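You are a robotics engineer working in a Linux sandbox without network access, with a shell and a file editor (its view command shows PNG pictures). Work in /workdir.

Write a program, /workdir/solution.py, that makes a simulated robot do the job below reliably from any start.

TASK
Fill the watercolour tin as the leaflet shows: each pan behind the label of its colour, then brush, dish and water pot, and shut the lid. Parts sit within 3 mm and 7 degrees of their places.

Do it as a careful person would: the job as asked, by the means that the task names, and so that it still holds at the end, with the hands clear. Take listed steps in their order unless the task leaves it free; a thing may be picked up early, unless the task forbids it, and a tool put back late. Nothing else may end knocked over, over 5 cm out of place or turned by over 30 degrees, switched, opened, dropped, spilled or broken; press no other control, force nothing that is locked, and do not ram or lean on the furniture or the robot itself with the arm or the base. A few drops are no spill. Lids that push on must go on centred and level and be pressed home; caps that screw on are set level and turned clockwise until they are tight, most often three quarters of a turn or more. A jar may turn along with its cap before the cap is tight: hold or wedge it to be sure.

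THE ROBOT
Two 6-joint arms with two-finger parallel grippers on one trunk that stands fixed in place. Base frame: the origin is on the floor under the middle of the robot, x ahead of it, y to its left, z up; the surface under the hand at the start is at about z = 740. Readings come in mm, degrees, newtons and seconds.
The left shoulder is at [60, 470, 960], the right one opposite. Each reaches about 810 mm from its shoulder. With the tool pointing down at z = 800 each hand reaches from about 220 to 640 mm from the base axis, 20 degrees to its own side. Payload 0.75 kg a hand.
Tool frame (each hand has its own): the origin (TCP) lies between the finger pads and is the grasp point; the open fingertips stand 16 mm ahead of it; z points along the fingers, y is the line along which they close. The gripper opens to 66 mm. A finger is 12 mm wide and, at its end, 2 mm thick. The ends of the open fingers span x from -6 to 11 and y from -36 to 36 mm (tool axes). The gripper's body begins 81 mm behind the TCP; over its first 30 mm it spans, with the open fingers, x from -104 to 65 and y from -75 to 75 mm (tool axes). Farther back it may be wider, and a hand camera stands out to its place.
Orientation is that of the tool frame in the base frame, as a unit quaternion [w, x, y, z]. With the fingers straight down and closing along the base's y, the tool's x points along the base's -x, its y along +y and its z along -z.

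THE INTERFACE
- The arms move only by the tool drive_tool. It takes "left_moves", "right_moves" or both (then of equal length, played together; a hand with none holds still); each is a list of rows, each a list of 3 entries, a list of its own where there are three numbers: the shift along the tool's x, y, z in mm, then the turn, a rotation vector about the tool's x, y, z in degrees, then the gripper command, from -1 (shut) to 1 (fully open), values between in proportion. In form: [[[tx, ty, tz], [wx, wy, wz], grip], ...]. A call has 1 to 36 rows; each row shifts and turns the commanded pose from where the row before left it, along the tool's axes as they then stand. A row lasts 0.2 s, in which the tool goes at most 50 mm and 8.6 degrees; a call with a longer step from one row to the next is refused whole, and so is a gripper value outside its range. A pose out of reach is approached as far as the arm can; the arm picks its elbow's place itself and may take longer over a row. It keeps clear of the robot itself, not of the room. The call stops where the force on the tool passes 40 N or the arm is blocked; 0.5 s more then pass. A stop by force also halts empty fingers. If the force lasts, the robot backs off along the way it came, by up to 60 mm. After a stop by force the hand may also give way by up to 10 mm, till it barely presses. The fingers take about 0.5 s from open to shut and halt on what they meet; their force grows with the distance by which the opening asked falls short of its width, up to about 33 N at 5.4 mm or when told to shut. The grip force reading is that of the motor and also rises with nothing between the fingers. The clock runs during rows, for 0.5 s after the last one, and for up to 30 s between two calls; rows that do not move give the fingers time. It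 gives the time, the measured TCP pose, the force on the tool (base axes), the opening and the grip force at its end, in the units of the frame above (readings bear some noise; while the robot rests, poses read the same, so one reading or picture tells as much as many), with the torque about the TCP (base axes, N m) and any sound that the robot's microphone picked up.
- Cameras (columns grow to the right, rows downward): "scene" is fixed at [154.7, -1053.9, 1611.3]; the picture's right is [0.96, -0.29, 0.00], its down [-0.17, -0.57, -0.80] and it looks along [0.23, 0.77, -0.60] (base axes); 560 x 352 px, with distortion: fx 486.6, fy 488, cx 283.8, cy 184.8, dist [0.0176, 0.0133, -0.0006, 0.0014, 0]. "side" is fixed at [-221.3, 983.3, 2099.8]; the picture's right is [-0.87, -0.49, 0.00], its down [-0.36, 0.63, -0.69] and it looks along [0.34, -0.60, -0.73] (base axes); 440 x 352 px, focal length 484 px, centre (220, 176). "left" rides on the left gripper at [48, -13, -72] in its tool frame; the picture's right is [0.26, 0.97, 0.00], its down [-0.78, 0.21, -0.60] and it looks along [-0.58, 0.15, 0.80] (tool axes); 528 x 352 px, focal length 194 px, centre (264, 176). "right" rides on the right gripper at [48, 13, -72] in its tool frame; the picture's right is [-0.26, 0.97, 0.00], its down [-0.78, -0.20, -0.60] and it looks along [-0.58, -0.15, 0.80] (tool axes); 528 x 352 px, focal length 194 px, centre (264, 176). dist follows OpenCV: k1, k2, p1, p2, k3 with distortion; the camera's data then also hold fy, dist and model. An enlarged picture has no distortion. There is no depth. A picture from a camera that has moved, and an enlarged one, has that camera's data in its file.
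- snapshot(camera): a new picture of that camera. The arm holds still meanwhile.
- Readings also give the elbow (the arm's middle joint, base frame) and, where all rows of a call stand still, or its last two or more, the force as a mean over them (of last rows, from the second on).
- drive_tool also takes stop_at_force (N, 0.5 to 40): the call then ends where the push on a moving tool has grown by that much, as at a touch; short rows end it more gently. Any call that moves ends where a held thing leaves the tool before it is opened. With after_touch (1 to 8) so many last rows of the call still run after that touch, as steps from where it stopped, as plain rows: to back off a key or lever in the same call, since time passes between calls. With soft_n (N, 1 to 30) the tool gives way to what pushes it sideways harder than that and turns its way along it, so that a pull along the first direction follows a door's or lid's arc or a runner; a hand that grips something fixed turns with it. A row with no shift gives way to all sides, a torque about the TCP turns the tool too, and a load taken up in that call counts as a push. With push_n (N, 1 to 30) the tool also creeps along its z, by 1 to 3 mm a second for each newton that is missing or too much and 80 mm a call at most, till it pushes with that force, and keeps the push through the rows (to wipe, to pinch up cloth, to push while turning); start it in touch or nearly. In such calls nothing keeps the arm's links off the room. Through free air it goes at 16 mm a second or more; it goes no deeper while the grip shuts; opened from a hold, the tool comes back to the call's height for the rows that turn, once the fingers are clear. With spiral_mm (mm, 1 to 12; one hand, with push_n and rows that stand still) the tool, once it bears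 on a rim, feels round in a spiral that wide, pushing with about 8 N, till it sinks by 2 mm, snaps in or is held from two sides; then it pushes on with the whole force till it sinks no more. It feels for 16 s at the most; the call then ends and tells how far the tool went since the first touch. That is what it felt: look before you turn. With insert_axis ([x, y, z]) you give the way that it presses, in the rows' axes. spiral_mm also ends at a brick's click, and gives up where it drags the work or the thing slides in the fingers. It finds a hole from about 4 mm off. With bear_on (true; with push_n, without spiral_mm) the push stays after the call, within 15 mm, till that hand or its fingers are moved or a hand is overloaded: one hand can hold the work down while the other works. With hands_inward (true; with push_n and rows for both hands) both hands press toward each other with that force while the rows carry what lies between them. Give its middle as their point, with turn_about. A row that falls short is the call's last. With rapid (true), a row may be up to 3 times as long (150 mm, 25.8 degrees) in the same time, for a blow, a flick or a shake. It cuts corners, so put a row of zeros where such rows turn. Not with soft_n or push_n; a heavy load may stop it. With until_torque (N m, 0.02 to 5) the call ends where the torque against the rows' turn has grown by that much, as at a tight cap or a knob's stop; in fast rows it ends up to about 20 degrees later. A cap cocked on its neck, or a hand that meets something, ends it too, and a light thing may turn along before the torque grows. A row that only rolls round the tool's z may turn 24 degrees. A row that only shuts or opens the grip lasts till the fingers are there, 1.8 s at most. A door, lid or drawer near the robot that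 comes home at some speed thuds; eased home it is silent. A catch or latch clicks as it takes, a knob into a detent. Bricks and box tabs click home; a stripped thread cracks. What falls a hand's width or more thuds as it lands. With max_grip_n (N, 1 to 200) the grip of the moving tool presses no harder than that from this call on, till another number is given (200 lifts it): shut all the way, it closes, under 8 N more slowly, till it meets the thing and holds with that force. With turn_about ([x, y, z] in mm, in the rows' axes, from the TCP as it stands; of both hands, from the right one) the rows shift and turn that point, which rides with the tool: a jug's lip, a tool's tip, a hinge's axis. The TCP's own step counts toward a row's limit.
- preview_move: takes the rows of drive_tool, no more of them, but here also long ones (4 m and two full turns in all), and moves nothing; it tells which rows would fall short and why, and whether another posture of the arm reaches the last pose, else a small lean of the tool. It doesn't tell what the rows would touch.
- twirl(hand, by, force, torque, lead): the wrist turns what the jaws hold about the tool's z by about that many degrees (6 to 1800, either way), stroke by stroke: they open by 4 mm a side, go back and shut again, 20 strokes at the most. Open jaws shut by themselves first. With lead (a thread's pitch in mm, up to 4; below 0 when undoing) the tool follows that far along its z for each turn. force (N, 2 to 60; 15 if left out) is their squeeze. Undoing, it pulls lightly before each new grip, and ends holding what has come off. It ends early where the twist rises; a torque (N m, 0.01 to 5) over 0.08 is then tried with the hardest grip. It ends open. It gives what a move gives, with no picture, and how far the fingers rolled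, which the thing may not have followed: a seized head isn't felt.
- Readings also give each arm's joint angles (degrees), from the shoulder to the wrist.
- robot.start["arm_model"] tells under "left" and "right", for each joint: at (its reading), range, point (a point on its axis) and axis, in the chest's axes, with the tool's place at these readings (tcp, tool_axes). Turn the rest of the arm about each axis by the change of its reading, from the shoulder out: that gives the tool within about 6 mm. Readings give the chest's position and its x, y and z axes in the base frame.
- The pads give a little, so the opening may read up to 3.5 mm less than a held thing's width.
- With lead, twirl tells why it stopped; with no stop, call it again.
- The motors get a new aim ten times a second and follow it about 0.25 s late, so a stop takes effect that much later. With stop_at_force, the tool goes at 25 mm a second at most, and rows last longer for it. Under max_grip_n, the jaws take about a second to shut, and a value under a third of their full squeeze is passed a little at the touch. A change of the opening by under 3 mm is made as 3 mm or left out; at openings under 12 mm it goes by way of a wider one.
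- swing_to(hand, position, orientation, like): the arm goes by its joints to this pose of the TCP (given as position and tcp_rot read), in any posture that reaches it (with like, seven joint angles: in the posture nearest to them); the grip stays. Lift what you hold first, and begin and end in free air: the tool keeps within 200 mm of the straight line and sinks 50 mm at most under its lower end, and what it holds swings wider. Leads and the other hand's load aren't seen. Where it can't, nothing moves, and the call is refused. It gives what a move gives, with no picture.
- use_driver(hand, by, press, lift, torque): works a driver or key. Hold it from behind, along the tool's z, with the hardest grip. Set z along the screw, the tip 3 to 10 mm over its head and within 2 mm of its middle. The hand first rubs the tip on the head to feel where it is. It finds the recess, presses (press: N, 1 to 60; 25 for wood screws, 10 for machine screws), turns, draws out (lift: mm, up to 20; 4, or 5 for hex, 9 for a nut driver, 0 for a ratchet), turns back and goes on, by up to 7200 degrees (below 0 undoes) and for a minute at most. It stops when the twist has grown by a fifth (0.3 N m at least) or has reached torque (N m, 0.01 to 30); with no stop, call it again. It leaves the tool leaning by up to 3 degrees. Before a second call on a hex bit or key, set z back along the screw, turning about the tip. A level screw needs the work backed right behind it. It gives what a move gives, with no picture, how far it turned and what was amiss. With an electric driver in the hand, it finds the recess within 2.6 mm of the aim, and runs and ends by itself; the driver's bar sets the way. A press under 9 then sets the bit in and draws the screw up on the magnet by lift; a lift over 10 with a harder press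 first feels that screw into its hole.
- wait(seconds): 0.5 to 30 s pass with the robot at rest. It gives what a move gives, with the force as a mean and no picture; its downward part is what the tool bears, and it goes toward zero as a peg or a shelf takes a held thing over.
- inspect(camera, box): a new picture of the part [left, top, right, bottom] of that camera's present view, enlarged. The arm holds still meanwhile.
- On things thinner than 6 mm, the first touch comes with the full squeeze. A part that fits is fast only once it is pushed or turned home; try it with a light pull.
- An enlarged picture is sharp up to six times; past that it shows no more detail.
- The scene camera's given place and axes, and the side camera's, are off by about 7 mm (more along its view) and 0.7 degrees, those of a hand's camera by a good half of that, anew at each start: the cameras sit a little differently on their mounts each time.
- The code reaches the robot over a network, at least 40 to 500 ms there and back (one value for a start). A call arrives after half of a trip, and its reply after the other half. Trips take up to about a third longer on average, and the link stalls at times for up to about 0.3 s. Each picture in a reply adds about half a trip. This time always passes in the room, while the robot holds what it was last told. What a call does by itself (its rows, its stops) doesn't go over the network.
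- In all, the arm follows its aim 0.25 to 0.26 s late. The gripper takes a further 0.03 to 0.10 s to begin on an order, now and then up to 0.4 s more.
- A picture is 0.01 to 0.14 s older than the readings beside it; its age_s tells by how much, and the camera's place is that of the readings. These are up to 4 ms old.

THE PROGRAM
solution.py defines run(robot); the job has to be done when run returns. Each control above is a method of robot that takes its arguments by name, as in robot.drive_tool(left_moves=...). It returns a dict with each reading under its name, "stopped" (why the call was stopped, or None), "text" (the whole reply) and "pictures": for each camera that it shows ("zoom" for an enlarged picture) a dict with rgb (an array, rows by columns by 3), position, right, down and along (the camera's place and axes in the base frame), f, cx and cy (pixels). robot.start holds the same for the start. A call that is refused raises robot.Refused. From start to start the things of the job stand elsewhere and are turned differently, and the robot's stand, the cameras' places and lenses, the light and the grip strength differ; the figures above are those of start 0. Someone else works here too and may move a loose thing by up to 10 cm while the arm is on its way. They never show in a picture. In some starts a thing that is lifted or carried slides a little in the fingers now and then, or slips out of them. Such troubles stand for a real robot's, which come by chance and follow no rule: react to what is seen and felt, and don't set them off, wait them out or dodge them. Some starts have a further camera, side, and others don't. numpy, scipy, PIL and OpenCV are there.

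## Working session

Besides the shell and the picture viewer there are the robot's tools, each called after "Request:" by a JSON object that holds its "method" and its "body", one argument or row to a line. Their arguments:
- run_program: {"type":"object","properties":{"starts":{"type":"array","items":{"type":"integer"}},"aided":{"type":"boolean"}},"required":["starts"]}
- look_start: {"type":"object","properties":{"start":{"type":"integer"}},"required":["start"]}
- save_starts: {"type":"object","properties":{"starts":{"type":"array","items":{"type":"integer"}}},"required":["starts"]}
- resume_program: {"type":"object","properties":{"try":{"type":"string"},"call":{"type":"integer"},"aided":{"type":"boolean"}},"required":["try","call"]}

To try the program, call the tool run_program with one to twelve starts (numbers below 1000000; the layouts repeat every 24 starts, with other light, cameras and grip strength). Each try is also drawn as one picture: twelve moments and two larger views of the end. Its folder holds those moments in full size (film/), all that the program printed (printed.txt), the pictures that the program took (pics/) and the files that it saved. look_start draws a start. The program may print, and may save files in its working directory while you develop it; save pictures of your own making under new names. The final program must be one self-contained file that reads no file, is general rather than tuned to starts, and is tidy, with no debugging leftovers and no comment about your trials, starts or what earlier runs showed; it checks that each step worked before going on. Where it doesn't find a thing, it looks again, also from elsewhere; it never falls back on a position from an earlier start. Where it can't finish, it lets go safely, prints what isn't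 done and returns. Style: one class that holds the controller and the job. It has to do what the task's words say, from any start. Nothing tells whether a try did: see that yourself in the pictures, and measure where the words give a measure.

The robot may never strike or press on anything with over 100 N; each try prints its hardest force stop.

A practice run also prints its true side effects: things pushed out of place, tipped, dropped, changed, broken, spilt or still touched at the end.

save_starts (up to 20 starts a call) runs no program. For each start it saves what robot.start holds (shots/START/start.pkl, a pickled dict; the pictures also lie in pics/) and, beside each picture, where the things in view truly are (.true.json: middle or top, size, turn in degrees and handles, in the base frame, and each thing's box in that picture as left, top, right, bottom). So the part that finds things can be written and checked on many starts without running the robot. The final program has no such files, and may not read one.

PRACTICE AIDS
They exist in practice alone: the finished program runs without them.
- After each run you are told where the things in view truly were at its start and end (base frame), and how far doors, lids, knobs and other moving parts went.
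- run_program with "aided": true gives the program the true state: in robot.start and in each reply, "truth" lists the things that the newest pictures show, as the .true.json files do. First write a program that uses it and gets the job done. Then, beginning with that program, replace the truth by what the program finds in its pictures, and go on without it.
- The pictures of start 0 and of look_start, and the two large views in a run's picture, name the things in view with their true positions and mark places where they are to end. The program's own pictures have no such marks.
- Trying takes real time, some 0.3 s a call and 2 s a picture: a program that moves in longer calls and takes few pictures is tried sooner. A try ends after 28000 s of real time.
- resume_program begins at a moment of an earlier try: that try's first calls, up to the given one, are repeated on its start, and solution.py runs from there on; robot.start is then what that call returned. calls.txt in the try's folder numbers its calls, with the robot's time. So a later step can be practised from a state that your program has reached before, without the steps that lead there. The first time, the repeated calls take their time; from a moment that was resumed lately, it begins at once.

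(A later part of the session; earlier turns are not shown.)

```bash
cd /workdir; sed -n 1,420p job.py
```

```text
"""Fills the watercolour tin with its ten pans, brush, dish and water pot, and shuts the lid.

Poses are 4 x 4 matrices in mm and degrees. A hand's frame lies between its fingertips, a part's in the middle
of its top, and the tin's in the middle of its insert, with x along the rows and y toward the hinge.
An edge model is an array of rows: a point, the edge's direction there, and the direction to its brighter side.
"""
from itertools import product
from types import SimpleNamespace

import cv2
import numpy as np
from numpy.linalg import inv, norm
from scipy.optimize import least_squares, linear_sum_assignment
from scipy.spatial.transform import Rotation


def turn(vector):
    return Rotation.from_rotvec(np.radians(vector)).as_matrix()


def turn_of(matrix):
    return np.degrees(Rotation.from_matrix(matrix[:3, :3]).as_rotvec())


def frame(place=(0, 0, 0), rotation=None):
    pose = np.eye(4)
    pose[:3, 3] = place
    if rotation is not None:
        pose[:3, :3] = rotation
    return pose


def frames(vectors):
    """Poses from rows of three turns and three shifts."""
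    poses = np.tile(np.eye(4), (len(vectors), 1, 1))
    poses[:, :3, :3], poses[:, :3, 3] = turn(vectors[:, :3]), vectors[:, 3:]
    return poses


def level(place, yaw):
    return frame(place, turn([0, 0, yaw]))


def yaw_of(pose):
    return np.degrees(np.arctan2(pose[1, 0], pose[0, 0]))


def tilt_of(pose):
    return np.degrees(np.arccos(min(abs(pose[2, 2]), 1)))


def raised(pose, height):
    return frame([0, 0, height]) @ pose


def carry(pose, points):
    return np.asarray(points, float) @ pose[:3, :3].T + pose[:3, 3]


def carry_edges(pose, edges):
    return np.hstack([carry(pose, edges[:, :3]), edges[:, 3:6] @ pose[:3, :3].T, edges[:, 6:] @ pose[:3, :3].T])


def gap(a, b):
    return norm(a[:3, 3] - b[:3, 3]), norm(turn_of(inv(a) @ b))


def blend(a, b, share):
    return frame(a[:3, 3] + share * (b[:3, 3] - a[:3, 3]), a[:3, :3] @ turn(share * turn_of(inv(a) @ b)))


def between(a, b, step, angle=8.):
    count = int(max(np.array(gap(a, b)) / [step, angle])) + 1
    return [blend(a, b, (k + 1) / count) for k in range(count)]


def pointing_down(yaw, lean=0, roll=0):
    """A hand's rotation; it leans toward the side of its camera and rolls toward a finger."""
    return turn([0, 0, yaw]) @ turn([roll, 0, 0]) @ np.diag([-1., 1, -1]) @ turn([0, -lean, 0])


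def lattice(xs, ys, zs):
    return np.array(list(product(xs, ys, zs)), float)


def corners(length, width, height):
    return lattice((-length / 2, length / 2), (-width / 2, width / 2), (0, -height))


def distance_to_box(points, pose, size):
    beyond = np.abs(carry(inv(pose), points) + [0, 0, size[2] / 2]) - np.array(size) / 2
    return (norm(beyond.clip(0), axis=1) + beyond.max(1).clip(None, 0)).min()


def line(a, b, bright, count, margin=.1):
    a, b = np.array(a, float), np.array(b, float)
    points = a + np.linspace(margin, 1 - margin, count)[:, None] * (b - a)
    return np.hstack([points, np.tile(np.r_[(b - a) / norm(b - a), bright], (count, 1))])


def rectangle(x, y, length, width, out, counts=(10, 6), margin=.12):
    a, b = length / 2, width / 2
    return np.vstack([edge for s in (-1, 1) for edge in (
        line([x - a, y + s * b, 0], [x + a, y + s * b, 0], [0, s * out, 0], counts[0], margin),
        line([x + s * a, y - b, 0], [x + s * a, y + b, 0], [s * out, 0, 0], counts[1], 1.4 * margin))])


def circle(x, y, radius, count=36):
    a = np.arange(count) * 2 * np.pi / count
    c, s, zero = np.cos(a), np.sin(a), 0 * a
    return np.c_[x + radius * c, y + radius * s, zero, -s, c, zero, c, s, zero]


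def wall_edges(eye):
    edges = rectangle(0, 0, 258.6, 154.6, -1, (50, 40), .03)
    slant = ((eye - edges[:, :3]) * edges[:, 6:]).sum(1) / eye[2]
    edges[slant < 0, 2] = 3.7
    return edges[slant < 1]


def pot_edges(eye):
    edges = circle(0, 0, 16, 96)
    edges[edges[:, 6:8] @ eye[:2] > 16, 2] = -5
    return edges


def brush_edges(eye):
    """The outline of the barrel, which shows a pixel too small, and the two ends of the ferrule."""
    around = np.arctan2(eye[1], eye[2] + 6)
    edges = []
    for s in (-1, 1):
        out = np.array([0, s * np.cos(around), -s * np.sin(around)])
        edges.append(line(6 * out + [-60, 0, -6], 6 * out + [36, 0, -6], out, 40, .06))
    for x, radius, bright, count in ((-60.5, 5.2, -1, 20), (35.8, 5.1, 1, 14), (46.4, 2.85, -1, 30)):
        a = around + np.linspace(-.9, .9, count) + np.pi * (eye[0] < x < 0)
        c, s, zero = np.cos(a), np.sin(a), 0 * a
        edges.append(np.c_[zero + x, radius * s, radius * c - 6, zero, c, -s, zero + bright, zero, zero])
    edges = np.vstack(edges)
    edges[:100, :3] -= edges[:100, 6:] * norm(edges[:100, :3] - eye, axis=1)[:, None] / 310
    return edges


def face_edges(eye):
    """The balloons on the lid and its outline, in the frame of its hinge, without the front with the catch."""
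    edges = [carry_edges(frame([x, y, FACE]), circle(0, 0, 14, 16) * [1, 1.15, 1, 1, 1, 1, -1, -1, 1])
             for x, y in BALLOONS]
    for height, out in ((FACE, 1), (2, -1)):
        ring = carry_edges(frame([0, -79.5, height]), rectangle(0, 0, 260.4, 156.6, 1, (30, 30), .05))
        sight, ring[:, 8] = eye - ring[:, :3], out
        outline = ((sight * ring[:, 6:])[:, :2].sum(1) > 0) != (sight[:, 2] * out > 0)
        edges.append(ring[outline & (ring[:, 7] >= 0)])
    return np.vstack(edges)


def sample(image, pixels):
    flat = (pixels.reshape(-1, 2) - .5).astype('f4')
    padded = np.concatenate([flat, np.zeros((4096 - len(flat) % 4096, 2), 'f4')]).reshape(-1, 4096, 2)
    values = cv2.remap(image, padded, None, cv2.INTER_LINEAR, borderValue=(np.nan,) * 4)
    return values.reshape((-1,) + image.shape[2:])[:len(flat)].reshape(pixels.shape[:-1] + image.shape[2:])


def chroma(rgb):
    log = np.log(np.asarray(rgb, 'f4') + 15)
    return np.stack([log[..., 0] - log[..., 1], log[..., 2] - (log[..., 0] + log[..., 1]) / 2], -1)


def colour_misfit(seen, paint):
    """How badly a paint explains a seen colour, allowing for shade and for bluish glare."""
    light, glare = np.meshgrid(np.geomspace(.2, 3, 40), np.linspace(0, 1, 50) ** 2.5)
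    shown = 255 * (light[..., None] * (np.array(paint) / 255) ** 2.2 + glare[..., None] * [.88, 1, 1.13]) ** (1 / 2.2)
    return (norm(shown - seen, axis=2) + 18 * glare + 8 * np.abs(np.log(light))).min()


TABLE, BOARD, INSERT, TRAVEL, OVER_LID = 740., 749., 750.3, 790., 940.
REACH = 585.
TIPS = frame([3.9, 0, 14.4])
JOINTS = [0, 1, 3, 4, 5, 6]
FINGER = np.array([[x, y, -z] for z, y, back, front in (
    (-1.6, 0, -5, 5), (-1.6, 2, -5, 5), (7, 5, -7, 6), (14, 8, -10, 8), (25, 13, -15, 10), (45, 23, -24, 14))
    for x in (back, 0, front)], float)
FINGER_BLOCKS = (((5, 0, 0), (-5, 0, 0), (5, 2, 0), (14, 23, -45), (14, 0, -45), (-24, 3, -50), (-24, 30, -50)),
                 [*lattice((-120, 6), (10, 58), (-52, -70)), (6, 18, -40), (6, 56, -40)])
BODY = np.vstack([lattice((-32, 0, 32), range(-75, 76, 15), (-95, -125)),
                  lattice(range(-104, -32, 15), range(-40, 41, 20), (-95, -125)),
                  lattice((35, 50, 65), range(-30, 31, 15), (-80, -110))])

COLOURS = dict(blue=(31, 62, 152), teal=(16, 130, 126), green=(52, 130, 46), brown=(82, 49, 28), white=(190, 192, 192),
               yellow=(178, 152, 10), orange=(184, 81, 14), red=(148, 29, 33), pink=(177, 88, 126),
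               purple=(89, 47, 131))
WELLS = {name: ((i % 5 - 2) * 50.9, (-1.8, -46.8)[i // 5]) for i, name in enumerate(COLOURS)}
SLOTS = dict(WELLS, brush=(-60.1, 51.8), dish=(42.1, 51.8), pot=(99.2, 51.8))
TIN_EDGES = np.vstack([rectangle(x, y, 48.2, 29.2, 1) for x, y in WELLS.values()]
                      + [rectangle(x, y - 22.57, 45.7, 10.87, 1, (10, 2), .2)
                         for name, (x, y) in WELLS.items() if name != 'white']
                      + [rectangle(*SLOTS['brush'], 122.6, 12.9, 1, (20, 3), .15),
                         rectangle(*SLOTS['dish'], 45.2, 35.3, 1, margin=.2), circle(*SLOTS['pot'], 16.5)])
TIN_PAINT = np.array(
    [[x + dx, y - 22.57 + dy, 0, *COLOURS[name]] for name, (x, y) in WELLS.items()
     for dx in (-19, -14, 14, 19) for dy in (-3, 3)]
    + [[x + dx, y + dy, 0, 200, 200, 200] for x, y in WELLS.values()
       for dx, dy in ((-14, -15.5), (14, -15.5), (25.4, -22.5), (25.4, 0))]
    + [[x, y, 0, 200, 200, 200] for x in range(-120, 121, 20) for y in (20, 30, 72)], float)
TIN_WALLS = ([(frame([0, y, 3.7]), (264, 3, 14)) for y in (-78, 78)]
             + [(frame([x, 0, 3.7]), (3, 159, 14)) for x in (-130.5, 130.5)])
HINGE, FACE = (0, 79, 3.7), 16
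LID_OPEN, LID_RAISED, LID_SIZE = 135, 66, (264, 166, 17.5)
BALLOONS = {(-73.4, -48.2): (200, 62, 72), (-36.7, -56): (230, 115, 65), (0, -48.2): (215, 185, 50),
            (36.7, -56): (50, 145, 150), (73.4, -48.2): (215, 105, 155)}
LID_PAINT = np.array(
    [[x + dx, y + dy, FACE, *paint] for (x, y), paint in BALLOONS.items() for dx in (-5, 5) for dy in (-7, 7)]
    + [[x, y, FACE, 75, 65, 72] for x in range(-110, 111, 44) for y in (-135, -100, -17)])
FORKS = ((105, 60, 8), (80, 60, 8), (105, 48, 8), (105, 60, -10), (105, 48, -10), (80, 60, 20), (60, 60, 20),
         (60, 60, 28), (105, 40, -20))
RIM = rectangle(0, 0, 47.35, 28.2, -1, (20, 12)), rectangle(0, 0, 44.9, 25.75, 1, (20, 12))
HALF_TURNS = [level((0, 0, 0), yaw) for yaw in (0, 180)]
QUARTER_TURNS = [level((0, 0, 0), yaw) for yaw in (0, 180, 90, 270)]
ALL_TURNS = [level((0, 0, 0), yaw) for yaw in range(0, 360, 30)]
ROLLS = [frame([0, 0, -6], turn([roll, 0, 0])) @ frame([0, 0, 6]) for roll in (0, 10, -10, 20, -20, 30, -30)]

# top: usual height when loose; seat: height of the top over the insert when home; grip: where the fingertips go;
# sides: the ways it can be taken; alike: the turns that leave it looking the same; patch: where its colour shows.
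PAN = SimpleNamespace(
    size=(47, 28, 14), top=BOARD + 12, seat=7.7, grip=(0, 0, -7.5), sides=QUARTER_TURNS, alike=HALF_TURNS, period=180,
    free=np.ones(6), edges=lambda eye: np.vstack(RIM), tone=lambda rgb: rgb.min(2),
    patch=lattice(range(-16, 17, 4), (-8, 0, 8), (-1,)))
PALE_PAN = SimpleNamespace(**dict(vars(PAN), edges=lambda eye: RIM[0]))
DISH = SimpleNamespace(
    size=(44, 34.4, 15), top=BOARD + 13, seat=7, grip=(0, 0, -7.5), sides=QUARTER_TURNS, alike=HALF_TURNS,
    period=180, free=np.ones(6), edges=lambda eye: rectangle(0, 0, 44.3, 34.5, -1, (28, 20), .15),
    tone=lambda rgb: (rgb @ [-.7, 0, 1] + 60).clip(0), patch=lattice(range(-18, 19, 4), (-13, 0, 13), (0,)))
POT = SimpleNamespace(
    size=(32, 32, 19), top=BOARD + 17, seat=12.2, grip=(0, 0, -8), sides=ALL_TURNS, alike=ALL_TURNS, period=1,
    free=np.array([1, 1, 0, 1, 1, 1]), edges=pot_edges, tone=lambda rgb: rgb.max(2),
    patch=lattice(range(-9, 10, 3), (-9, 0, 9), (0,)))
BRUSH = SimpleNamespace(
    size=(120, 12, 12), top=BOARD + 16, seat=8.7, grip=(-4, 0, -8), alike=ROLLS, period=360, edges=brush_edges,
    sides=[roll @ level([-7, 0, 0], yaw) for roll in ROLLS[:5] for yaw in (0, 180)],
    free=np.array([0, 1, 1, 1, 1, 1]), tone=lambda rgb: 150 * (rgb[..., 1] + 8.) / (rgb[..., 0] + 8.),
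    patch=lattice(range(-50, 31, 8), (-2, 0, 2), (-1,)))
REVERSED = level([-24.6, 0, 0], 180)
PARTS = ([(name, PAN, paint) for name, paint in COLOURS.items()]
         + [('brush', BRUSH, (100, 42, 48)), ('dish', DISH, (76, 105, 125)), ('pot', POT, (62, 66, 70))])


class Trouble(Exception):
    """A step did not work out."""


class Job:
    def __init__(self, robot):
        self.robot = robot
        self.random = np.random.default_rng(0)
        self.arms = [self.make_arm(name, side) for name, side in (('left', 1), ('right', -1))]
        self.arm = self.arms[1]
        self.tin = level([450, -30, INSERT], -90)
        self.surveyed = self.mat = None
        self.lid_angle = LID_OPEN
        self.ready = self.full = self.pressed = self.shut = False
        self.parts = [SimpleNamespace(name=name, kind=kind, paint=paint, slot=frame([*SLOTS[name], kind.seat]),
                                      pose=None, colour=None, last=None, rest=None, misses=[], seated=False, relays=0,
                                      tries=0)
                      for name, kind, paint in PARTS]

    # Kinematics

    def make_arm(self, name, side):
        start = self.robot.start
        model, chest = start['arm_model'][name], np.array(start['chest position'])
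        axes = np.array(model['axis'])[JOINTS]
        arm = SimpleNamespace(
            name=name, side=side, axes=axes / norm(axes, axis=1)[:, None],
            points=np.array(model['point'])[JOINTS] + chest, zero=np.array(model['at'])[JOINTS],
            limits=np.array(model['range'])[JOINTS],
            home=frame(model['tcp'] + chest, Rotation.from_matrix(np.array(model['tool_axes']).T).as_matrix()),
            base=np.eye(4), offset=np.zeros(6), white=np.full(3, 200.), grip=1., part=None, hold=None, parked=False,
            lag=np.array([[.1, 1., .85, .12, .2, .2], [-.1, -.3, -.15, -.12, -.2, -.2]]))
        self.read(arm, start)
        picture = start['pictures'][name]
        axes = Rotation.from_matrix(np.c_[picture['right'], picture['down'], picture['along']]).as_matrix()
        arm.eye = inv(arm.tool @ TIPS) @ frame(picture['position'], axes)
        return arm

    @staticmethod
    def forward(arm, joints):
        pose, columns = np.eye(4), []
        for axis, point, spin in zip(arm.axes, arm.points, turn(arm.axes * (joints - arm.zero)[:, None])):
            columns.append((pose[:3, :3] @ axis, carry(pose, point)))
            pose = pose @ frame(point - spin @ point, spin)
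        pose = pose @ arm.home
        axes, points = np.array(columns).transpose(1, 0, 2)
        return pose, np.vstack([np.radians(np.cross(axes, pose[:3, 3] - points)).T, axes.T])

    def inverse(self, arm, tool, joints):
        for _ in range(40):
            pose, jacobian = self.forward(arm, joints)
            error = np.r_[tool[:3, 3] - pose[:3, 3], turn_of(tool @ inv(pose))]
            if norm(error) < .003:
                return joints
            step = np.linalg.solve(jacobian.T @ jacobian + 1e-3 * np.eye(6), jacobian.T @ error)
            joints = joints + step * min(1, 20 / np.abs(step).max())
        raise Trouble('a pose is out of reach')

    def hand(self, arm, joints=None):
        """Where the fingertips truly are at these joint readings."""
        return arm.base @ self.forward(arm, (arm.joints if joints is None else joints) + arm.offset)[0] @ TIPS

    def joints_for(self, arm, hand, near=None):
        if near is None:
            towards = hand[:3, 3] - arm.points[1]
            waist = -arm.side * np.degrees(np.arctan2(towards[1], towards[0]))
            near = np.array([waist, 25, 70, 0, 75, (arm.side * yaw_of(hand) + waist) % 360 - 180])
        return self.inverse(arm, inv(arm.base) @ hand @ inv(TIPS), near + arm.offset) - arm.offset

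    @staticmethod
    def wrist(arm, hand):
        """From the shoulder to the wrist."""
        return carry(hand, [0, 0, -200] - TIPS[:3, 3]) - carry(arm.base, arm.points[1])

    def reaches(self, arm, hand, limit=REACH, margin=10):
        if not 260 < norm(self.wrist(arm, hand)) < limit:
            return False
        try:
            joints = self.joints_for(arm, hand)
        except Trouble:
            return False
        return joints[4] > 12 and min((joints - arm.limits[:, 0]).min(), (arm.limits[:, 1] - joints).min()) > margin

    def within_reach(self, arm, hand):
        wrist = self.wrist(arm, hand)
        share = np.sqrt(max((REACH + 8) ** 2 - wrist[2] ** 2, 0)) / norm(wrist[:2])
        return frame([*(wrist[:2] * min(share - 1, 0)), 0]) @ hand

    # Moving

    def read(self, arm, reply):
        arm.tool = frame(reply[arm.name + '_position'],
                         Rotation.from_quat(np.roll(reply[arm.name + '_tcp_rot'], -1)).as_matrix())
        arm.joints = self.inverse(arm, arm.tool, np.array(reply[arm.name + '_joint angles'])[JOINTS])
        arm.opening = reply[arm.name + '_opening']

    def anchor(self, arm):
        """Sets the commanded pose, which is not reported, to a known one."""
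        quaternion = np.roll(Rotation.from_matrix(arm.tool[:3, :3]).as_quat(), 1)
        arm.command = arm.tool
        try:
            self.read(arm, self.robot.swing_to(hand=arm.name, position=arm.tool[:3, 3].tolist(),
                                               orientation=quaternion.tolist(),
                                               like=np.insert(arm.joints, 2, 0).tolist()))
        except self.robot.Refused:
            self.read(arm, self.robot.wait(seconds=.5))

    def drive(self, arm, commands, rest=0):
        rows = []
        for command in commands:
            for pose in between(arm.command, command, 49, 8.5):
                step = inv(arm.command) @ pose
                rows.append([step[:3, 3].round(1).tolist(), turn_of(step).round(2).tolist(), arm.grip])
                arm.command = arm.command @ frame(rows[-1][0], turn(rows[-1][1]))
        rows += [[[0, 0, 0], [0, 0, 0], arm.grip]] * rest
        for first in range(0, len(rows), 36):
            reply = self.robot.drive_tool(**{arm.name + '_moves': rows[first:first + 36]})
            self.read(arm, reply)
            if reply['stopped']:
                raise Trouble('the %s arm was stopped: %s' % (arm.name, reply['stopped']))

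    def aim(self, arm, joints, way):
        """The command that brings the joints there against sag and friction, moving each the given way."""
        wrist = self.wrist(arm, self.hand(arm, joints))
        backward, forward = arm.lag + np.outer([.0029, .0013], [0, norm(wrist[:2]), 0, 0, 0, 0])
        return self.forward(arm, joints - (backward + forward) / 2 - way * (forward - backward) / 2)[0]

    def move(self, arm, *goals, step=35.):
        pose, joints, commands = self.hand(arm), arm.joints, []
        for goal in goals:
            for pose in between(pose, goal, step):
                wanted = self.joints_for(arm, pose, joints)
                way, joints = np.clip((wanted - joints) / .2, -1, 1), wanted
                commands.append(self.aim(arm, joints, way))
        self.drive(arm, commands + [commands[-1], self.aim(arm, joints, 0)])
        if gap(self.hand(arm), pose)[0] > 25:
            raise Trouble('the %s arm did not arrive' % arm.name)

    def ease(self, arm, goal, learn=.3, brief=False):
        """A short, exact move that ends slowly, or a brief one that keeps up its push. Returns its miss."""
        joints = self.joints_for(arm, goal, arm.joints)
        way = np.clip((joints - arm.joints) / .04, -1, 1)
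        start, end = arm.command, self.aim(arm, joints, way)
        count = 7 + int(gap(start, end)[0] / 15)
        shares = 1 - (1 - np.arange(1, count + 2).clip(0, count) / count) ** 2.5
        self.drive(arm, between(start, end, 6) if brief else
                   [blend(start, end, share) for share in shares] + [self.aim(arm, joints, 0)])
        moved = np.flatnonzero(np.abs(way) == 1)
        arm.lag[(way[moved] > 0).astype(int), moved] += learn * (arm.joints - joints)[moved].clip(-.6, .6)
        return (self.hand(arm) - goal)[:3, 3]

    def lower(self, arm, goal, clear, last):
        """Steers the hand down to a last height over a pose, or till it meets something, which it cannot above clear.
        Returns the height left."""
        for _ in range(3):
            aim = height = (self.hand(arm) - goal)[2, 3]
            while height > last + .8 and height - aim < 4:
                aim = min(aim, height) - min(height - last, 2.5)
                height = aim + self.ease(arm, raised(goal, aim), .35 * (aim > clear), brief=True)[2]
            if height > last - 1.5:
                break
            self.ease(arm, raised(goal, last + .5))
        self.drive(arm, [self.aim(arm, arm.joints, 0)])
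        return height

    def set_opening(self, arm, opening, rest=3):
        arm.grip = float(np.clip(opening / 33 - 1, -1, 1))
        self.drive(arm, [], rest)

    def hinge(self, angle):
        return self.tin @ frame(HINGE, turn([-angle, 0, 0]))

    def lid(self, angle):
        """The middle of the lid's outer face."""
        return self.hinge(angle) @ frame([0, -LID_SIZE[1] / 2, LID_SIZE[2]])
```

```bash
cd /workdir; sed -n 420,860p job.py
```

```text
    @staticmethod
    def hull(hand, opening):
        finger = FINGER + [0, opening / 2, 0]
        return carry(hand, np.vstack([finger, finger * [1, -1, 1], BODY]))

    def travel(self, arm, goal):
        """Goes to a pose as low as the open lid allows, so that a part that slips has not far to fall."""
        self.engage(arm)
        start = self.hand(arm)
        spin = self.hand(arm, (arm.joints + self.joints_for(arm, goal)) / 2)[:3, :3]
        routes = []
        for height, detour in ((0, 0), (0, 60), (50, 0), (50, 60), (110, 0), (150, 60)):
            first, last = (raised(pose, max(TRAVEL + height - pose[2, 3], 0)) for pose in (start, goal))
            middle = frame((first + last)[:3, 3] / 2 - detour * self.tin[:3, 1], spin)
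            route = [self.within_reach(arm, pose) for pose in (first, middle, last)] + [goal]
            room = min(self.room_by_lid(arm, pose) for a, b in zip(route[:2], route[1:]) for pose in between(a, b, 15))
            routes.append((min(room, 25, self.room_by_lid(arm, goal) - 1), -len(routes), route))
        self.move(arm, *max(routes)[2])

    def room_by_lid(self, arm, hand):
        points = self.hull(hand, arm.opening)
        if arm.part:
            points = np.vstack([points, carry(hand @ arm.hold, corners(*arm.part.kind.size))])
        return distance_to_box(points, self.lid(self.lid_angle), LID_SIZE)

    def engage(self, arm):
        for other in self.arms:
            if other is not arm and not other.parked:
                self.park(other)
        self.arm, arm.parked = arm, False

    def park(self, arm):
        self.arm = arm
        start, goal = self.hand(arm), frame([330, 450 * arm.side, 960], pointing_down(0))
        first = self.within_reach(arm, raised(start, max(900 - start[2, 3], 0)))
        spin = self.hand(arm, (arm.joints + self.joints_for(arm, goal)) / 2)[:3, :3]
        self.move(arm, first, self.within_reach(arm, frame((first + goal)[:3, 3] / 2, spin)), goal)
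        arm.parked = True

    def nearest_arm(self, place):
        return min(self.arms, key=lambda arm: norm(place - arm.points[1]))

    # Pictures

    def look(self, arm, points=None, zoom=2.):
        if points is None:
            picture = self.robot.snapshot(camera=arm.name)['pictures'][arm.name]
        else:
            whole = self.robot.start['pictures'][arm.name]
            size = np.array(whole['rgb'].shape[1::-1])
            seen = carry(inv(self.hand(arm) @ arm.eye), points)
            pixels = seen[:, :2] / seen[:, 2:] * whole['f']
            middle = (pixels.min(0) + pixels.max(0) + size) / 2
            corner = np.clip(middle - size / zoom / 2, 0, size - size / zoom)
            box = np.r_[corner, corner + size / zoom].round().astype(int).tolist()
            picture = self.robot.inspect(camera=arm.name, box=box)['pictures']['zoom']
        hand = self.hand(arm)
        return SimpleNamespace(rgb=picture['rgb'], f=picture['f'], centre=np.array([picture['cx'], picture['cy']]),
                               hand=hand, camera=hand @ arm.eye, opening=arm.opening, white=arm.white)

    def look_at(self, arm, kind, pose, zoom=2.):
        return self.look(arm, carry(pose, corners(*kind.size)), 1.4 if kind is BRUSH else zoom)

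    def look_from_above(self, arm, target, distance, yaw, zoom=None, least_lean=0):
        sight = arm.eye[:3, :3] @ [0, -.55, 1]
        axis = np.cross(target - arm.points[1], [0, 0, 1])
        for lean in range(least_lean, 52, 3):
            rotation = turn(lean * axis / norm(axis)) @ pointing_down(yaw)
            pose = frame(target - rotation @ (arm.eye[:3, 3] + distance * sight / norm(sight)), rotation)
            if self.reaches(arm, pose, REACH - 10) and self.room_by_lid(arm, pose) > 15:
                self.engage(arm)
                if not arm.part:
                    arm.grip = 1.
                self.travel(arm, pose)
                return self.look(arm, [target] if zoom else None, zoom)
        return None

    @staticmethod
    def project(view, poses, points):
        poses = inv(view.camera) @ poses
        seen = np.asarray(points, float) @ np.swapaxes(poses[..., :3, :3], -1, -2) + poses[..., None, :3, 3]
        return seen[..., :2] / np.maximum(seen[..., 2:], 1) * view.f + view.centre

    def hidden(self, view, solids=(), holding=False):
        """The part of a picture that the fingers and the given solids cover."""
        solids, y = list(solids), view.opening / 2
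        for s in (-1, 1):
            if not holding or s * carry(inv(view.hand), view.camera[:3, 3])[1] > y:
                solids += [(view.hand, (np.array(block) + [0, y, 0]) * [1, s, 1]) for block in FINGER_BLOCKS]
        mask = np.zeros(view.rgb.shape[:2], 'u1')
        for pose, points in solids:
            outline = cv2.convexHull(self.project(view, pose, points).clip(-9999, 9999).astype('i4'))
            cv2.fillConvexPoly(mask, outline, 1)
        return mask > 0

    @staticmethod
    def tone(view, kind=PAN):
        return cv2.GaussianBlur(kind.tone(view.rgb).astype('f4'), (0, 0), .7)

    def colours_at(self, view, pose, points):
        image = (view.rgb * 200. / view.white).astype('f4')
        image[self.hidden(view)] = np.nan
        return sample(image, self.project(view, pose, points))

    def colour_of(self, view, kind, pose):
        """The colour of a part where it has least glare, or None if too little of it shows."""
        seen = self.colours_at(view, pose, kind.patch)
        seen = seen[np.isfinite(seen).all(1)]
        if len(seen) < len(kind.patch) / 3:
            return None
        return np.median(seen[np.argsort(seen.min(1))[:len(seen) // 2]], 0)

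    def in_sight(self, view, mask, pose, edges):
        return edges[sample(mask.astype('f4'), self.project(view, pose, edges[:, :3])) == 0]

    def find_edges(self, view, image, pose, edges, reach):
        at, ahead, aside = (self.project(view, pose, edges[:, :3] + .1 * d) for d in (0, edges[:, 3:6], edges[:, 6:]))
        along = (ahead - at) / (norm(ahead - at, axis=1)[:, None] + 1e-9)
        normal = along[:, ::-1] * [-1, 1]
        normal *= np.sign(((aside - at) * normal).sum(1))[:, None]
        steps = np.arange(-reach - 1.5, reach + 1.6, .5)
        across = at[:, None] + steps[:, None] * normal[:, None]
        profile = sum(sample(image, across + k * along[:, None]) for k in (-1.5, -.5, .5, 1.5)) / 4
        seen = np.isfinite(profile).all(1)
        profile = np.nan_to_num(profile)
        rise = profile[:, 4:] - profile[:, :-4]
        contrast = (rise / ((profile[:, 4:] + profile[:, :-4]) / 2 + 10))[:, 1:-1]
        peak = (rise[:, 1:-1] >= rise[:, :-2]) & (rise[:, 1:-1] > rise[:, 2:]) & (contrast > .035)
        score = peak * np.sqrt(contrast.clip(0, .35)) * np.exp(-.5 * (steps[3:-3] / reach) ** 2)
        best, rows = score.argmax(1), np.arange(len(edges))
        a, b, c = (rise[rows, best + k] for k in range(3))
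        shift = steps[best + 3] + .25 * (a - c) / np.minimum(a - 2 * b + c, -1e-6)
        return at + shift[:, None] * normal, normal, seen & (score[rows, best] > 0)

    def fit(self, view, image, guess, start, edges, reaches, spread):
        """Lays an edge model on a picture. Returns its pose and how many, and what share, of its points fit."""
        if len(edges) < 12:
            return start, 0, 0.
        x = np.r_[turn_of(inv(guess) @ start), (inv(guess) @ start)[:3, 3]]
        for reach in reaches:
            at, normal, found = self.find_edges(view, image, guess @ frames(x[None])[0], edges, reach)
            for _ in range(8):
                pixels = self.project(view, guess @ frames(x + .01 * np.eye(7, 6, -1)), edges[found, :3])
                misses, *nudged = ((pixels - at[found]) * normal[found]).sum(2)
                slopes = (nudged - misses) / .01
                weighted = slopes / (1 + (misses / max(reach / 5, .4)) ** 2)
                x -= np.linalg.solve(weighted @ slopes.T + np.diag(spread ** -2.), weighted @ misses + x / spread ** 2)
        hits = int((np.abs(misses) < 1.3).sum())
        return guess @ frames(x[None])[0], hits, hits / len(edges)

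    def contrast(self, view, image, poses, edges, width):
        bright, dark = (sample(image, self.project(view, poses, edges[:, :3] + s * width * edges[:, 6:]))
                        for s in (1, -1))
        return np.nan_to_num(np.log((bright + 10) / (dark + 10)).clip(-.4, .4)).mean(1)

    def search(self, score, pose, spread, count):
        """The best scoring pose around a guess; spread gives three turns and three shifts."""
        xs = self.random.normal(size=(count, 6)) * spread
        xs[0] = 0
        for k in range(9):
            scores = np.concatenate([score(pose @ frames(xs[i:i + 4000])) for i in range(0, len(xs), 4000)])
            best = xs[np.argsort(-scores)[:25]]
            noise = self.random.normal(size=(400, 6)) * np.minimum(spread, [4, 4, 4, 10, 10, 10]) * .5 * .72 ** k
            xs = np.vstack([best, best[self.random.integers(0, 25, 400)] + noise])
        return pose @ frames(best)[0], scores.max()

    def match(self, view, kind, guess, spread, pivot=None, guide=slice(None)):
        """The pose of a part near a guess and the share of its edges that fit. A held part turns about the pivot."""
        image, mask = self.tone(view, kind), self.hidden(view, holding=pivot is not None)
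        spread = np.array(spread) * (kind.free if pivot is None else 1) + .01
        pivot = guess if pivot is None else pivot
        edges = carry_edges(inv(pivot) @ guess, kind.edges(carry(inv(guess), view.camera[:3, 3])))
        masked = np.where(mask, np.nan, image)
        pose, _ = self.search(lambda poses: self.contrast(view, masked, poses, edges[guide], .6), pivot, spread,
                              int(2000 + 200 * spread[3] ** 2))
        pose, hits, share = self.fit(view, image, pivot, pose, self.in_sight(view, mask, pose, edges), (4, 3, 2),
                                     spread / 3)
        return pose @ inv(pivot) @ guess, share * (hits >= 40)

    def see_part(self, view, kind, least, enough, *trials):
        """The pose of a part by the best of several matches, each with a handicap, or None if none fits."""
        best = least, None
        for handicap, *trial in trials:
            if best[0] < enough:
                pose, share = self.match(view, kind, *trial)
                best = max(best, (share - handicap, pose), key=lambda fit: fit[0])
        return best[1]

    def bristles(self, view, pose):
        """How clearly the step from ferrule to bristles shows, which alone tells the ends of the brush apart."""
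        edges = brush_edges(carry(inv(pose), view.camera[:3, 3]))[-30:]
        return self.contrast(view, np.where(self.hidden(view), np.nan, self.tone(view, BRUSH)), pose[None], edges, 3)[0]

    def paint_match(self, view, image, poses, paint):
        seen = sample(image, self.project(view, poses, paint[:, :3]))
        valid, wanted = np.isfinite(seen[..., :1]), chroma(paint[:, 3:] + 25)
        count = valid.sum(1, keepdims=True) + 1e-3
        seen = np.nan_to_num(seen)
        a = (seen - seen.sum(1, keepdims=True) / count) * valid
        b = (wanted - (wanted * valid).sum(1, keepdims=True) / count) * valid
        match = (a * b).sum((1, 2)) / np.sqrt((a * a).sum((1, 2)) * (b * b).sum((1, 2)) + 9)
        return match * (count[:, 0, 0] / len(wanted)) ** .1

    def tin_edges(self, view, tin, solids):
        """The edges of the tin, and of the pans in it, that a picture shows."""
        seated = [part for part in self.parts if part.seated]
        covered = [*solids] + [(tin @ part.slot, corners(*part.kind.size[:2], part.kind.seat)) for part in seated]
        low = np.vstack([TIN_EDGES, wall_edges(carry(inv(tin), view.camera[:3, 3]))])
        rims = np.vstack([low[:0]] + [carry_edges(part.rest, RIM[part.name != 'white'][::2]) for part in seated
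                                      if part.kind is PAN])
        masks = [cv2.dilate(self.hidden(view, things).astype('u1'), np.ones((5, 5))) for things in (covered, solids)]
        return np.vstack([self.in_sight(view, mask, tin, edges) for mask, edges in zip(masks, (low, rims))])

    def see_tin(self, view, tilt, yaw, shift, height, solids=()):
        """The pose of the tin, by the colours of its labels and then by its edges, or None if it is not there."""
        paint = np.vstack([TIN_PAINT] + [[[*point, *part.paint] for point in carry(part.slot, part.kind.patch[::4])]
                                         for part in self.parts if part.seated and part.kind is PAN])
        image, colours = self.tone(view), chroma(cv2.GaussianBlur(view.rgb, (0, 0), 1))
        colours[self.hidden(view, solids)] = np.nan
        below = carry(inv(self.tin), carry(view.camera, [0, 0, 60])) * [1, 0, 0] + [0, -20, 0]
        pivot = frame(below.clip(-100, 100))
        guess = level([*carry(self.tin, pivot[:3, 3])[:2], INSERT], yaw_of(self.tin))
        rough, match = self.search(lambda poses: self.paint_match(view, colours, poses @ inv(pivot), paint), guess,
                                   np.array([tilt, tilt, yaw, shift, shift, height]), int(2500 + 10 * shift ** 2))
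        edges = carry_edges(inv(pivot), self.tin_edges(view, rough @ inv(pivot), solids))
        if len(edges) < 30:
            return None
        fine, _ = self.search(lambda poses: self.contrast(view, image, poses, edges[::1 + len(edges) // 200], 1), rough,
                              np.array([tilt / 3, tilt / 3, 1.5, 3, 3, height / 2]), 5000)
        best = 0, None
        for start in (guess, rough, fine):
            edges = carry_edges(inv(pivot), self.tin_edges(view, start @ inv(pivot), solids))
            pose, hits, share = self.fit(view, image, guess, start, edges, (5, 3, 2),
                                         np.array([tilt, tilt, 25, 50, 50, height]) / 3)
            painted, away = self.paint_match(view, colours, pose[None] @ inv(pivot), paint), gap(pose, guess)[0]
            if hits >= 30 and (share > .55 and painted > max(.6, .8 * match) or share > .8 and away < 6 and match < .8):
                best = max(best, (share - .02 * min(away / shift, 3) ** 2, pose @ inv(pivot)), key=lambda fit: fit[0])
        return best[1]

    def see_lid(self, view):
        """How far the lid stands open, by how far its white inner side reaches; leaning forward, that is shaded."""
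        for angle in range(LID_OPEN, 80, -10):
            seen = self.colours_at(view, self.hinge(angle), lattice(range(-100, 101, 20), range(-146, -40, 8), (10,)))
            if (seen.min(1) > 140).sum() > 5 * (seen.min(1) <= 140).sum():
                return angle
        return LID_RAISED

    def see_face(self, view):
        """The pose of the hinge by the picture on the lid, or None if that does not show."""
        colours = chroma(cv2.GaussianBlur(view.rgb, (0, 0), 1))
        colours[self.hidden(view)] = np.nan
        best = .8, None
        for angle in (0, 25, 45):
            hinge = frame(HINGE, turn([-angle, 0, 0]))
            tin, match = self.search(lambda poses: self.paint_match(view, colours, poses @ hinge, LID_PAINT),
                                     level([*self.tin[:2, 3], INSERT], yaw_of(self.tin)),
                                     np.array([0, 0, 9, 40, 40, 0]), 20000)
            pose = tin @ hinge
            for reaches in ((10, 7, 5), (5, 3, 2)):
                edges = self.in_sight(view, self.hidden(view), pose, face_edges(carry(inv(pose), view.camera[:3, 3])))
                pose, _, share = self.fit(view, self.tone(view, POT), tin @ hinge, pose, edges, reaches,
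                                          np.array([10, .3, 5, 15, 15, 15]))
            best = max(best, (share * (match > .7), pose), key=lambda fit: fit[0])
        return best[1]

    def candidates(self, view, kind, middle, count):
        """The places in a picture where the outline of a kind of part fits best, with their scores."""
        steps = np.arange(-220., 221)
        grid = np.stack([*np.meshgrid(middle[0] + steps, middle[1] + steps), np.full((441, 441), kind.top)], -1)
        image = np.where(self.hidden(view), np.nan, np.log(self.tone(view, kind) + 10))
        slopes = np.nan_to_num(np.gradient(sample(image, self.project(view, np.eye(4), grid))))
        slopes /= np.hypot(norm(slopes, axis=0), .06)
        best, yaws = np.zeros(grid.shape[:2]), np.zeros(grid.shape[:2])
        edges, half = kind.edges(np.array([0, 0, 300.])), int(kind.size[0] * .6)
        for yaw in range(0, kind.period, 3):
            spin = turn([0, 0, yaw])
            columns, rows = (edges[:, :3] @ spin.T + half).round().astype(int).T[:2]
            kernels = np.zeros((2, 2 * half + 1, 2 * half + 1), 'f4')
            np.add.at(kernels, (slice(None), rows, columns), (edges[:, 6:] @ spin.T).T[1::-1] / len(edges))
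            score = sum(cv2.filter2D(slope, -1, kernel) for slope, kernel in zip(slopes, kernels))
            yaws[score > best], best = yaw, np.maximum(best, score)
        for _ in range(count):
            row, column = np.unravel_index(best.argmax(), best.shape)
            yield level(grid[row, column], yaws[row, column]), best[row, column]
            cv2.circle(best, (int(column), int(row)), int(kind.size[0] / 2), 0, -1)

    # Calibration

    def calibrate_eye(self, arm):
        """Finds where the hand's camera sits by the fingertips that it shows."""
        view = self.look(arm, [self.hand(arm)[:3, 3]], 2.2)
        image, y = self.tone(view, POT), arm.opening / 2 - .26
        edges = np.vstack([edge for s in (-1, 1) for edge in (
            line([4.94, s * y, 0], [-4.94, s * y, 0], [0, -.7 * s, .7], 14),
            line([4.94, s * (y + 2), 0], [7.7, s * (y + 8.1), -14], [1, 0, .3], 14),
            line([-4.94, s * y, 0], [-9.84, s * (y + 1.33), -14], [-.5, -.85 * s, 0], 14))])
        pose, _ = self.search(lambda poses: self.contrast(view, image, poses, edges[::2], 1.2), view.hand,
                              np.array([0, 0, 0, 7, 7, 7]), 20000)
        pose, hits, _ = self.fit(view, image, view.hand, pose, edges, (6, 4, 3, 2), np.array([.2, .2, .2, 25, 25, 25]))
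        return hits, inv(pose) @ view.camera

    def calibrate_joints(self, arm, sightings):
        """Finds the errors of the joint readings that make all sightings agree on one level tin."""
        def misses(x):
            tin, out = level([x[6], x[7], INSERT + x[9]], x[8]), [x[:6] / 3.5, [x[9] / .5]]
            for joints, seen in sightings:
                pose = self.forward(arm, joints + x[:6])[0] @ TIPS
                error = inv(tin) @ pose @ seen
                out += [error[:3, 3], turn_of(error) / .3, (pose - self.forward(arm, joints)[0] @ TIPS)[:3, 3] / 12]
            return np.concatenate(out)

        tin = self.hand(arm, sightings[-1][0]) @ sightings[-1][1]
        x = least_squares(misses, np.r_[arm.offset, tin[:2, 3], yaw_of(tin), 0], loss='soft_l1').x
        arm.offset, self.tin = x[:6], level([x[6], x[7], INSERT], x[8])

    def grey_of(self, view, tin):
        """How the camera shows the neutral insert."""
        strip = lattice(range(-120, 121, 20), (20, 30), (0,))
        return np.nanmedian(self.colours_at(view, tin, strip), 0) * view.white / 200

    def calibrate(self, arm):
        eyes = []
        for x, y in ((410, 0), (410, 130), (330, 260), (330, -60)):
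            if max((hits for hits, _ in eyes), default=0) < 70:
                self.look_from_above(arm, np.array([x, y * arm.side, INSERT]), 330, 0)
                eyes.append(self.calibrate_eye(arm))
        hits, arm.eye = max(eyes, key=lambda eye: eye[0])
        if hits < 50:
            raise Trouble('the %s camera does not show the fingertips' % arm.name)
        for _ in range(3):
            view = self.survey_tin(arm)
            sightings = [(arm.joints, inv(view.hand) @ self.tin)]
            greys = [self.grey_of(view, self.tin)]
            self.calibrate_joints(arm, sightings)
            for x, distance, yaw, lean in ((60, 200, 90, 0), (10, 170, 90, 28), (60, 180, 45, 0)):
                view = self.look_from_above(arm, carry(self.tin, [-x * arm.side, -25, 0]), distance, -yaw * arm.side,
                                            least_lean=lean)
                if view:
                    tin = self.see_tin(view, 2, 3, 10, 6)
                    if tin is None or gap(tin, self.tin)[0] > 25:
                        break
                    sightings.append((arm.joints, inv(view.hand) @ tin))
                    greys.append(self.grey_of(view, tin))
                    self.calibrate_joints(arm, sightings)
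            else:
                arm.white = np.nanmedian(greys, 0)
                return
        raise Trouble('the tin does not keep still')

    def prepare(self):
        """Calibrates both arms, makes them agree on where the tin stands and finds the parts beside it."""
        tins = []
        for arm in self.arms[::-1]:
            arm.base = np.eye(4)
            self.calibrate(arm)
            tins.append(self.tin)
        for arm in self.arms[::-1] * 3:
            self.survey_tin(arm)
            seen = level([*self.tin[:2, 3], INSERT], yaw_of(self.tin))
            if gap(seen, tins[-2])[0] < 7:
                arm.base, self.tin = tins[-1] @ inv(seen), tins[-1]
                break
            tins.append(seen)
        self.survey_tin(arm)
        for side, x in product((arm.side, -arm.side), (390, 530)):
            self.scan_at(x, self.tin[1, 3] + 305 * side)
        self.ready = True

    # Finding things

    def survey_tin(self, arm):
        """Finds the tin from high above, wherever it stands, and keeps the picture of the mat around it."""
        for x, y in ((0, 0), (90, 0), (0, 110), (0, -110), (-90, 0), (0, 220), (0, -220)):
            target = np.array([self.tin[0, 3] + x - 85, self.tin[1, 3] + y, INSERT])
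            view = self.look_from_above(arm, target, 320, yaw_of(self.tin) + 90 - 15 * arm.side)
            hinge = self.see_face(view) if view and self.full else None
            if hinge is not None:
                self.lid_angle = -np.degrees(np.arctan2(hinge[2, 1], hinge[2, 2]))
                self.tin = level([*hinge[:2, 3], INSERT], yaw_of(hinge)) @ frame([0, -HINGE[1], 0])
                return view
            tin = self.see_tin(view, 2, 14, 60, 4, self.load(arm)) if view else None
            if tin is not None:
                self.tin, self.surveyed, self.mat = tin, tin, view
                self.lid_angle = self.see_lid(view) if self.full else LID_OPEN
                return view
        raise Trouble('the tin is not to be seen')

    def load(self, arm):
        return [(self.hand(arm) @ arm.hold, corners(*arm.part.kind.size))] if arm.part else []

    def over_tin(self, place, margin=0):
        x, y, _ = carry(inv(self.tin), place)
        return abs(x) < 135 + margin and -83 - margin < y < 200

    @staticmethod
    def missed_at(part, pose):
        return any(gap(pose, miss)[0] < 18 for miss in part.misses)

    def may_lie_at(self, part, pose):
        """Empty wells look much like parts, so the tin is searched only for a part that was lost over it."""
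        return not self.over_tin(pose[:3, 3]) or part.last is not None and self.over_tin(part.last, 50)

    def scan(self, view, middle):
        """Notes the loose parts that a picture shows."""
        loose = [part for part in self.parts if not part.seated]
        found = []
        for model, kind, count, least in ((PAN, PAN, 14, .42), (PALE_PAN, PAN, 20, .75), (DISH, DISH, 5, .72),
                                          (POT, POT, 4, .62), (BRUSH, BRUSH, 2, .62)):
            owners = [part for part in loose if part.kind is kind]
            for pose, score in self.candidates(view, model, middle, count) if owners else ():
                colour = self.colour_of(view, kind, pose) if score > least else None
                if colour is not None and any(colour_misfit(colour, part.paint) < 21 and self.may_lie_at(part, pose)
                                              for part in owners):
                    found.append(SimpleNamespace(kind=kind, pose=pose, colour=colour, trust=1.2, doubt=20 - 20 * score))
        things = []
        for thing in sorted(found, key=lambda thing: thing.doubt):
            others = [other.pose for other in things] + [self.tin @ part.slot for part in self.parts if part.seated]
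            if all(norm((thing.pose - other)[:2, 3]) > 23 for other in others):
                things.append(thing)
        self.name_things(things)

    def name_things(self, things):
        """Gives each loose part the thing, newly seen or known, that has its colour."""
        loose, things = [part for part in self.parts if not part.seated], list(things)
        for part in loose:
            if part.pose is not None:
                same = [thing for thing in things if thing.kind is part.kind and gap(thing.pose, part.pose)[0] < 22]
                for thing in same:
                    thing.colour = min(thing.colour, part.colour, key=np.min)
                if not same:
                    things.append(SimpleNamespace(kind=part.kind, pose=part.pose, colour=part.colour, trust=1, doubt=6))
        costs = np.full((len(loose), len(things) + len(loose)), 50.)
        for (i, part), (k, thing) in product(enumerate(loose), enumerate(things)):
            costs[i, k] = (thing.trust * colour_misfit(thing.colour, part.paint) + thing.doubt
                           + 12 * self.missed_at(part, thing.pose) + 99 * (thing.kind is not part.kind))
        for part, k in zip(loose, linear_sum_assignment(costs)[1]):
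            part.pose, part.colour = (things[k].pose, things[k].colour) if k < len(things) else (None, None)

    def scan_at(self, x, y, unrest=0.):
        """Scans a place; with unrest, from a viewpoint that is varied at random."""
```

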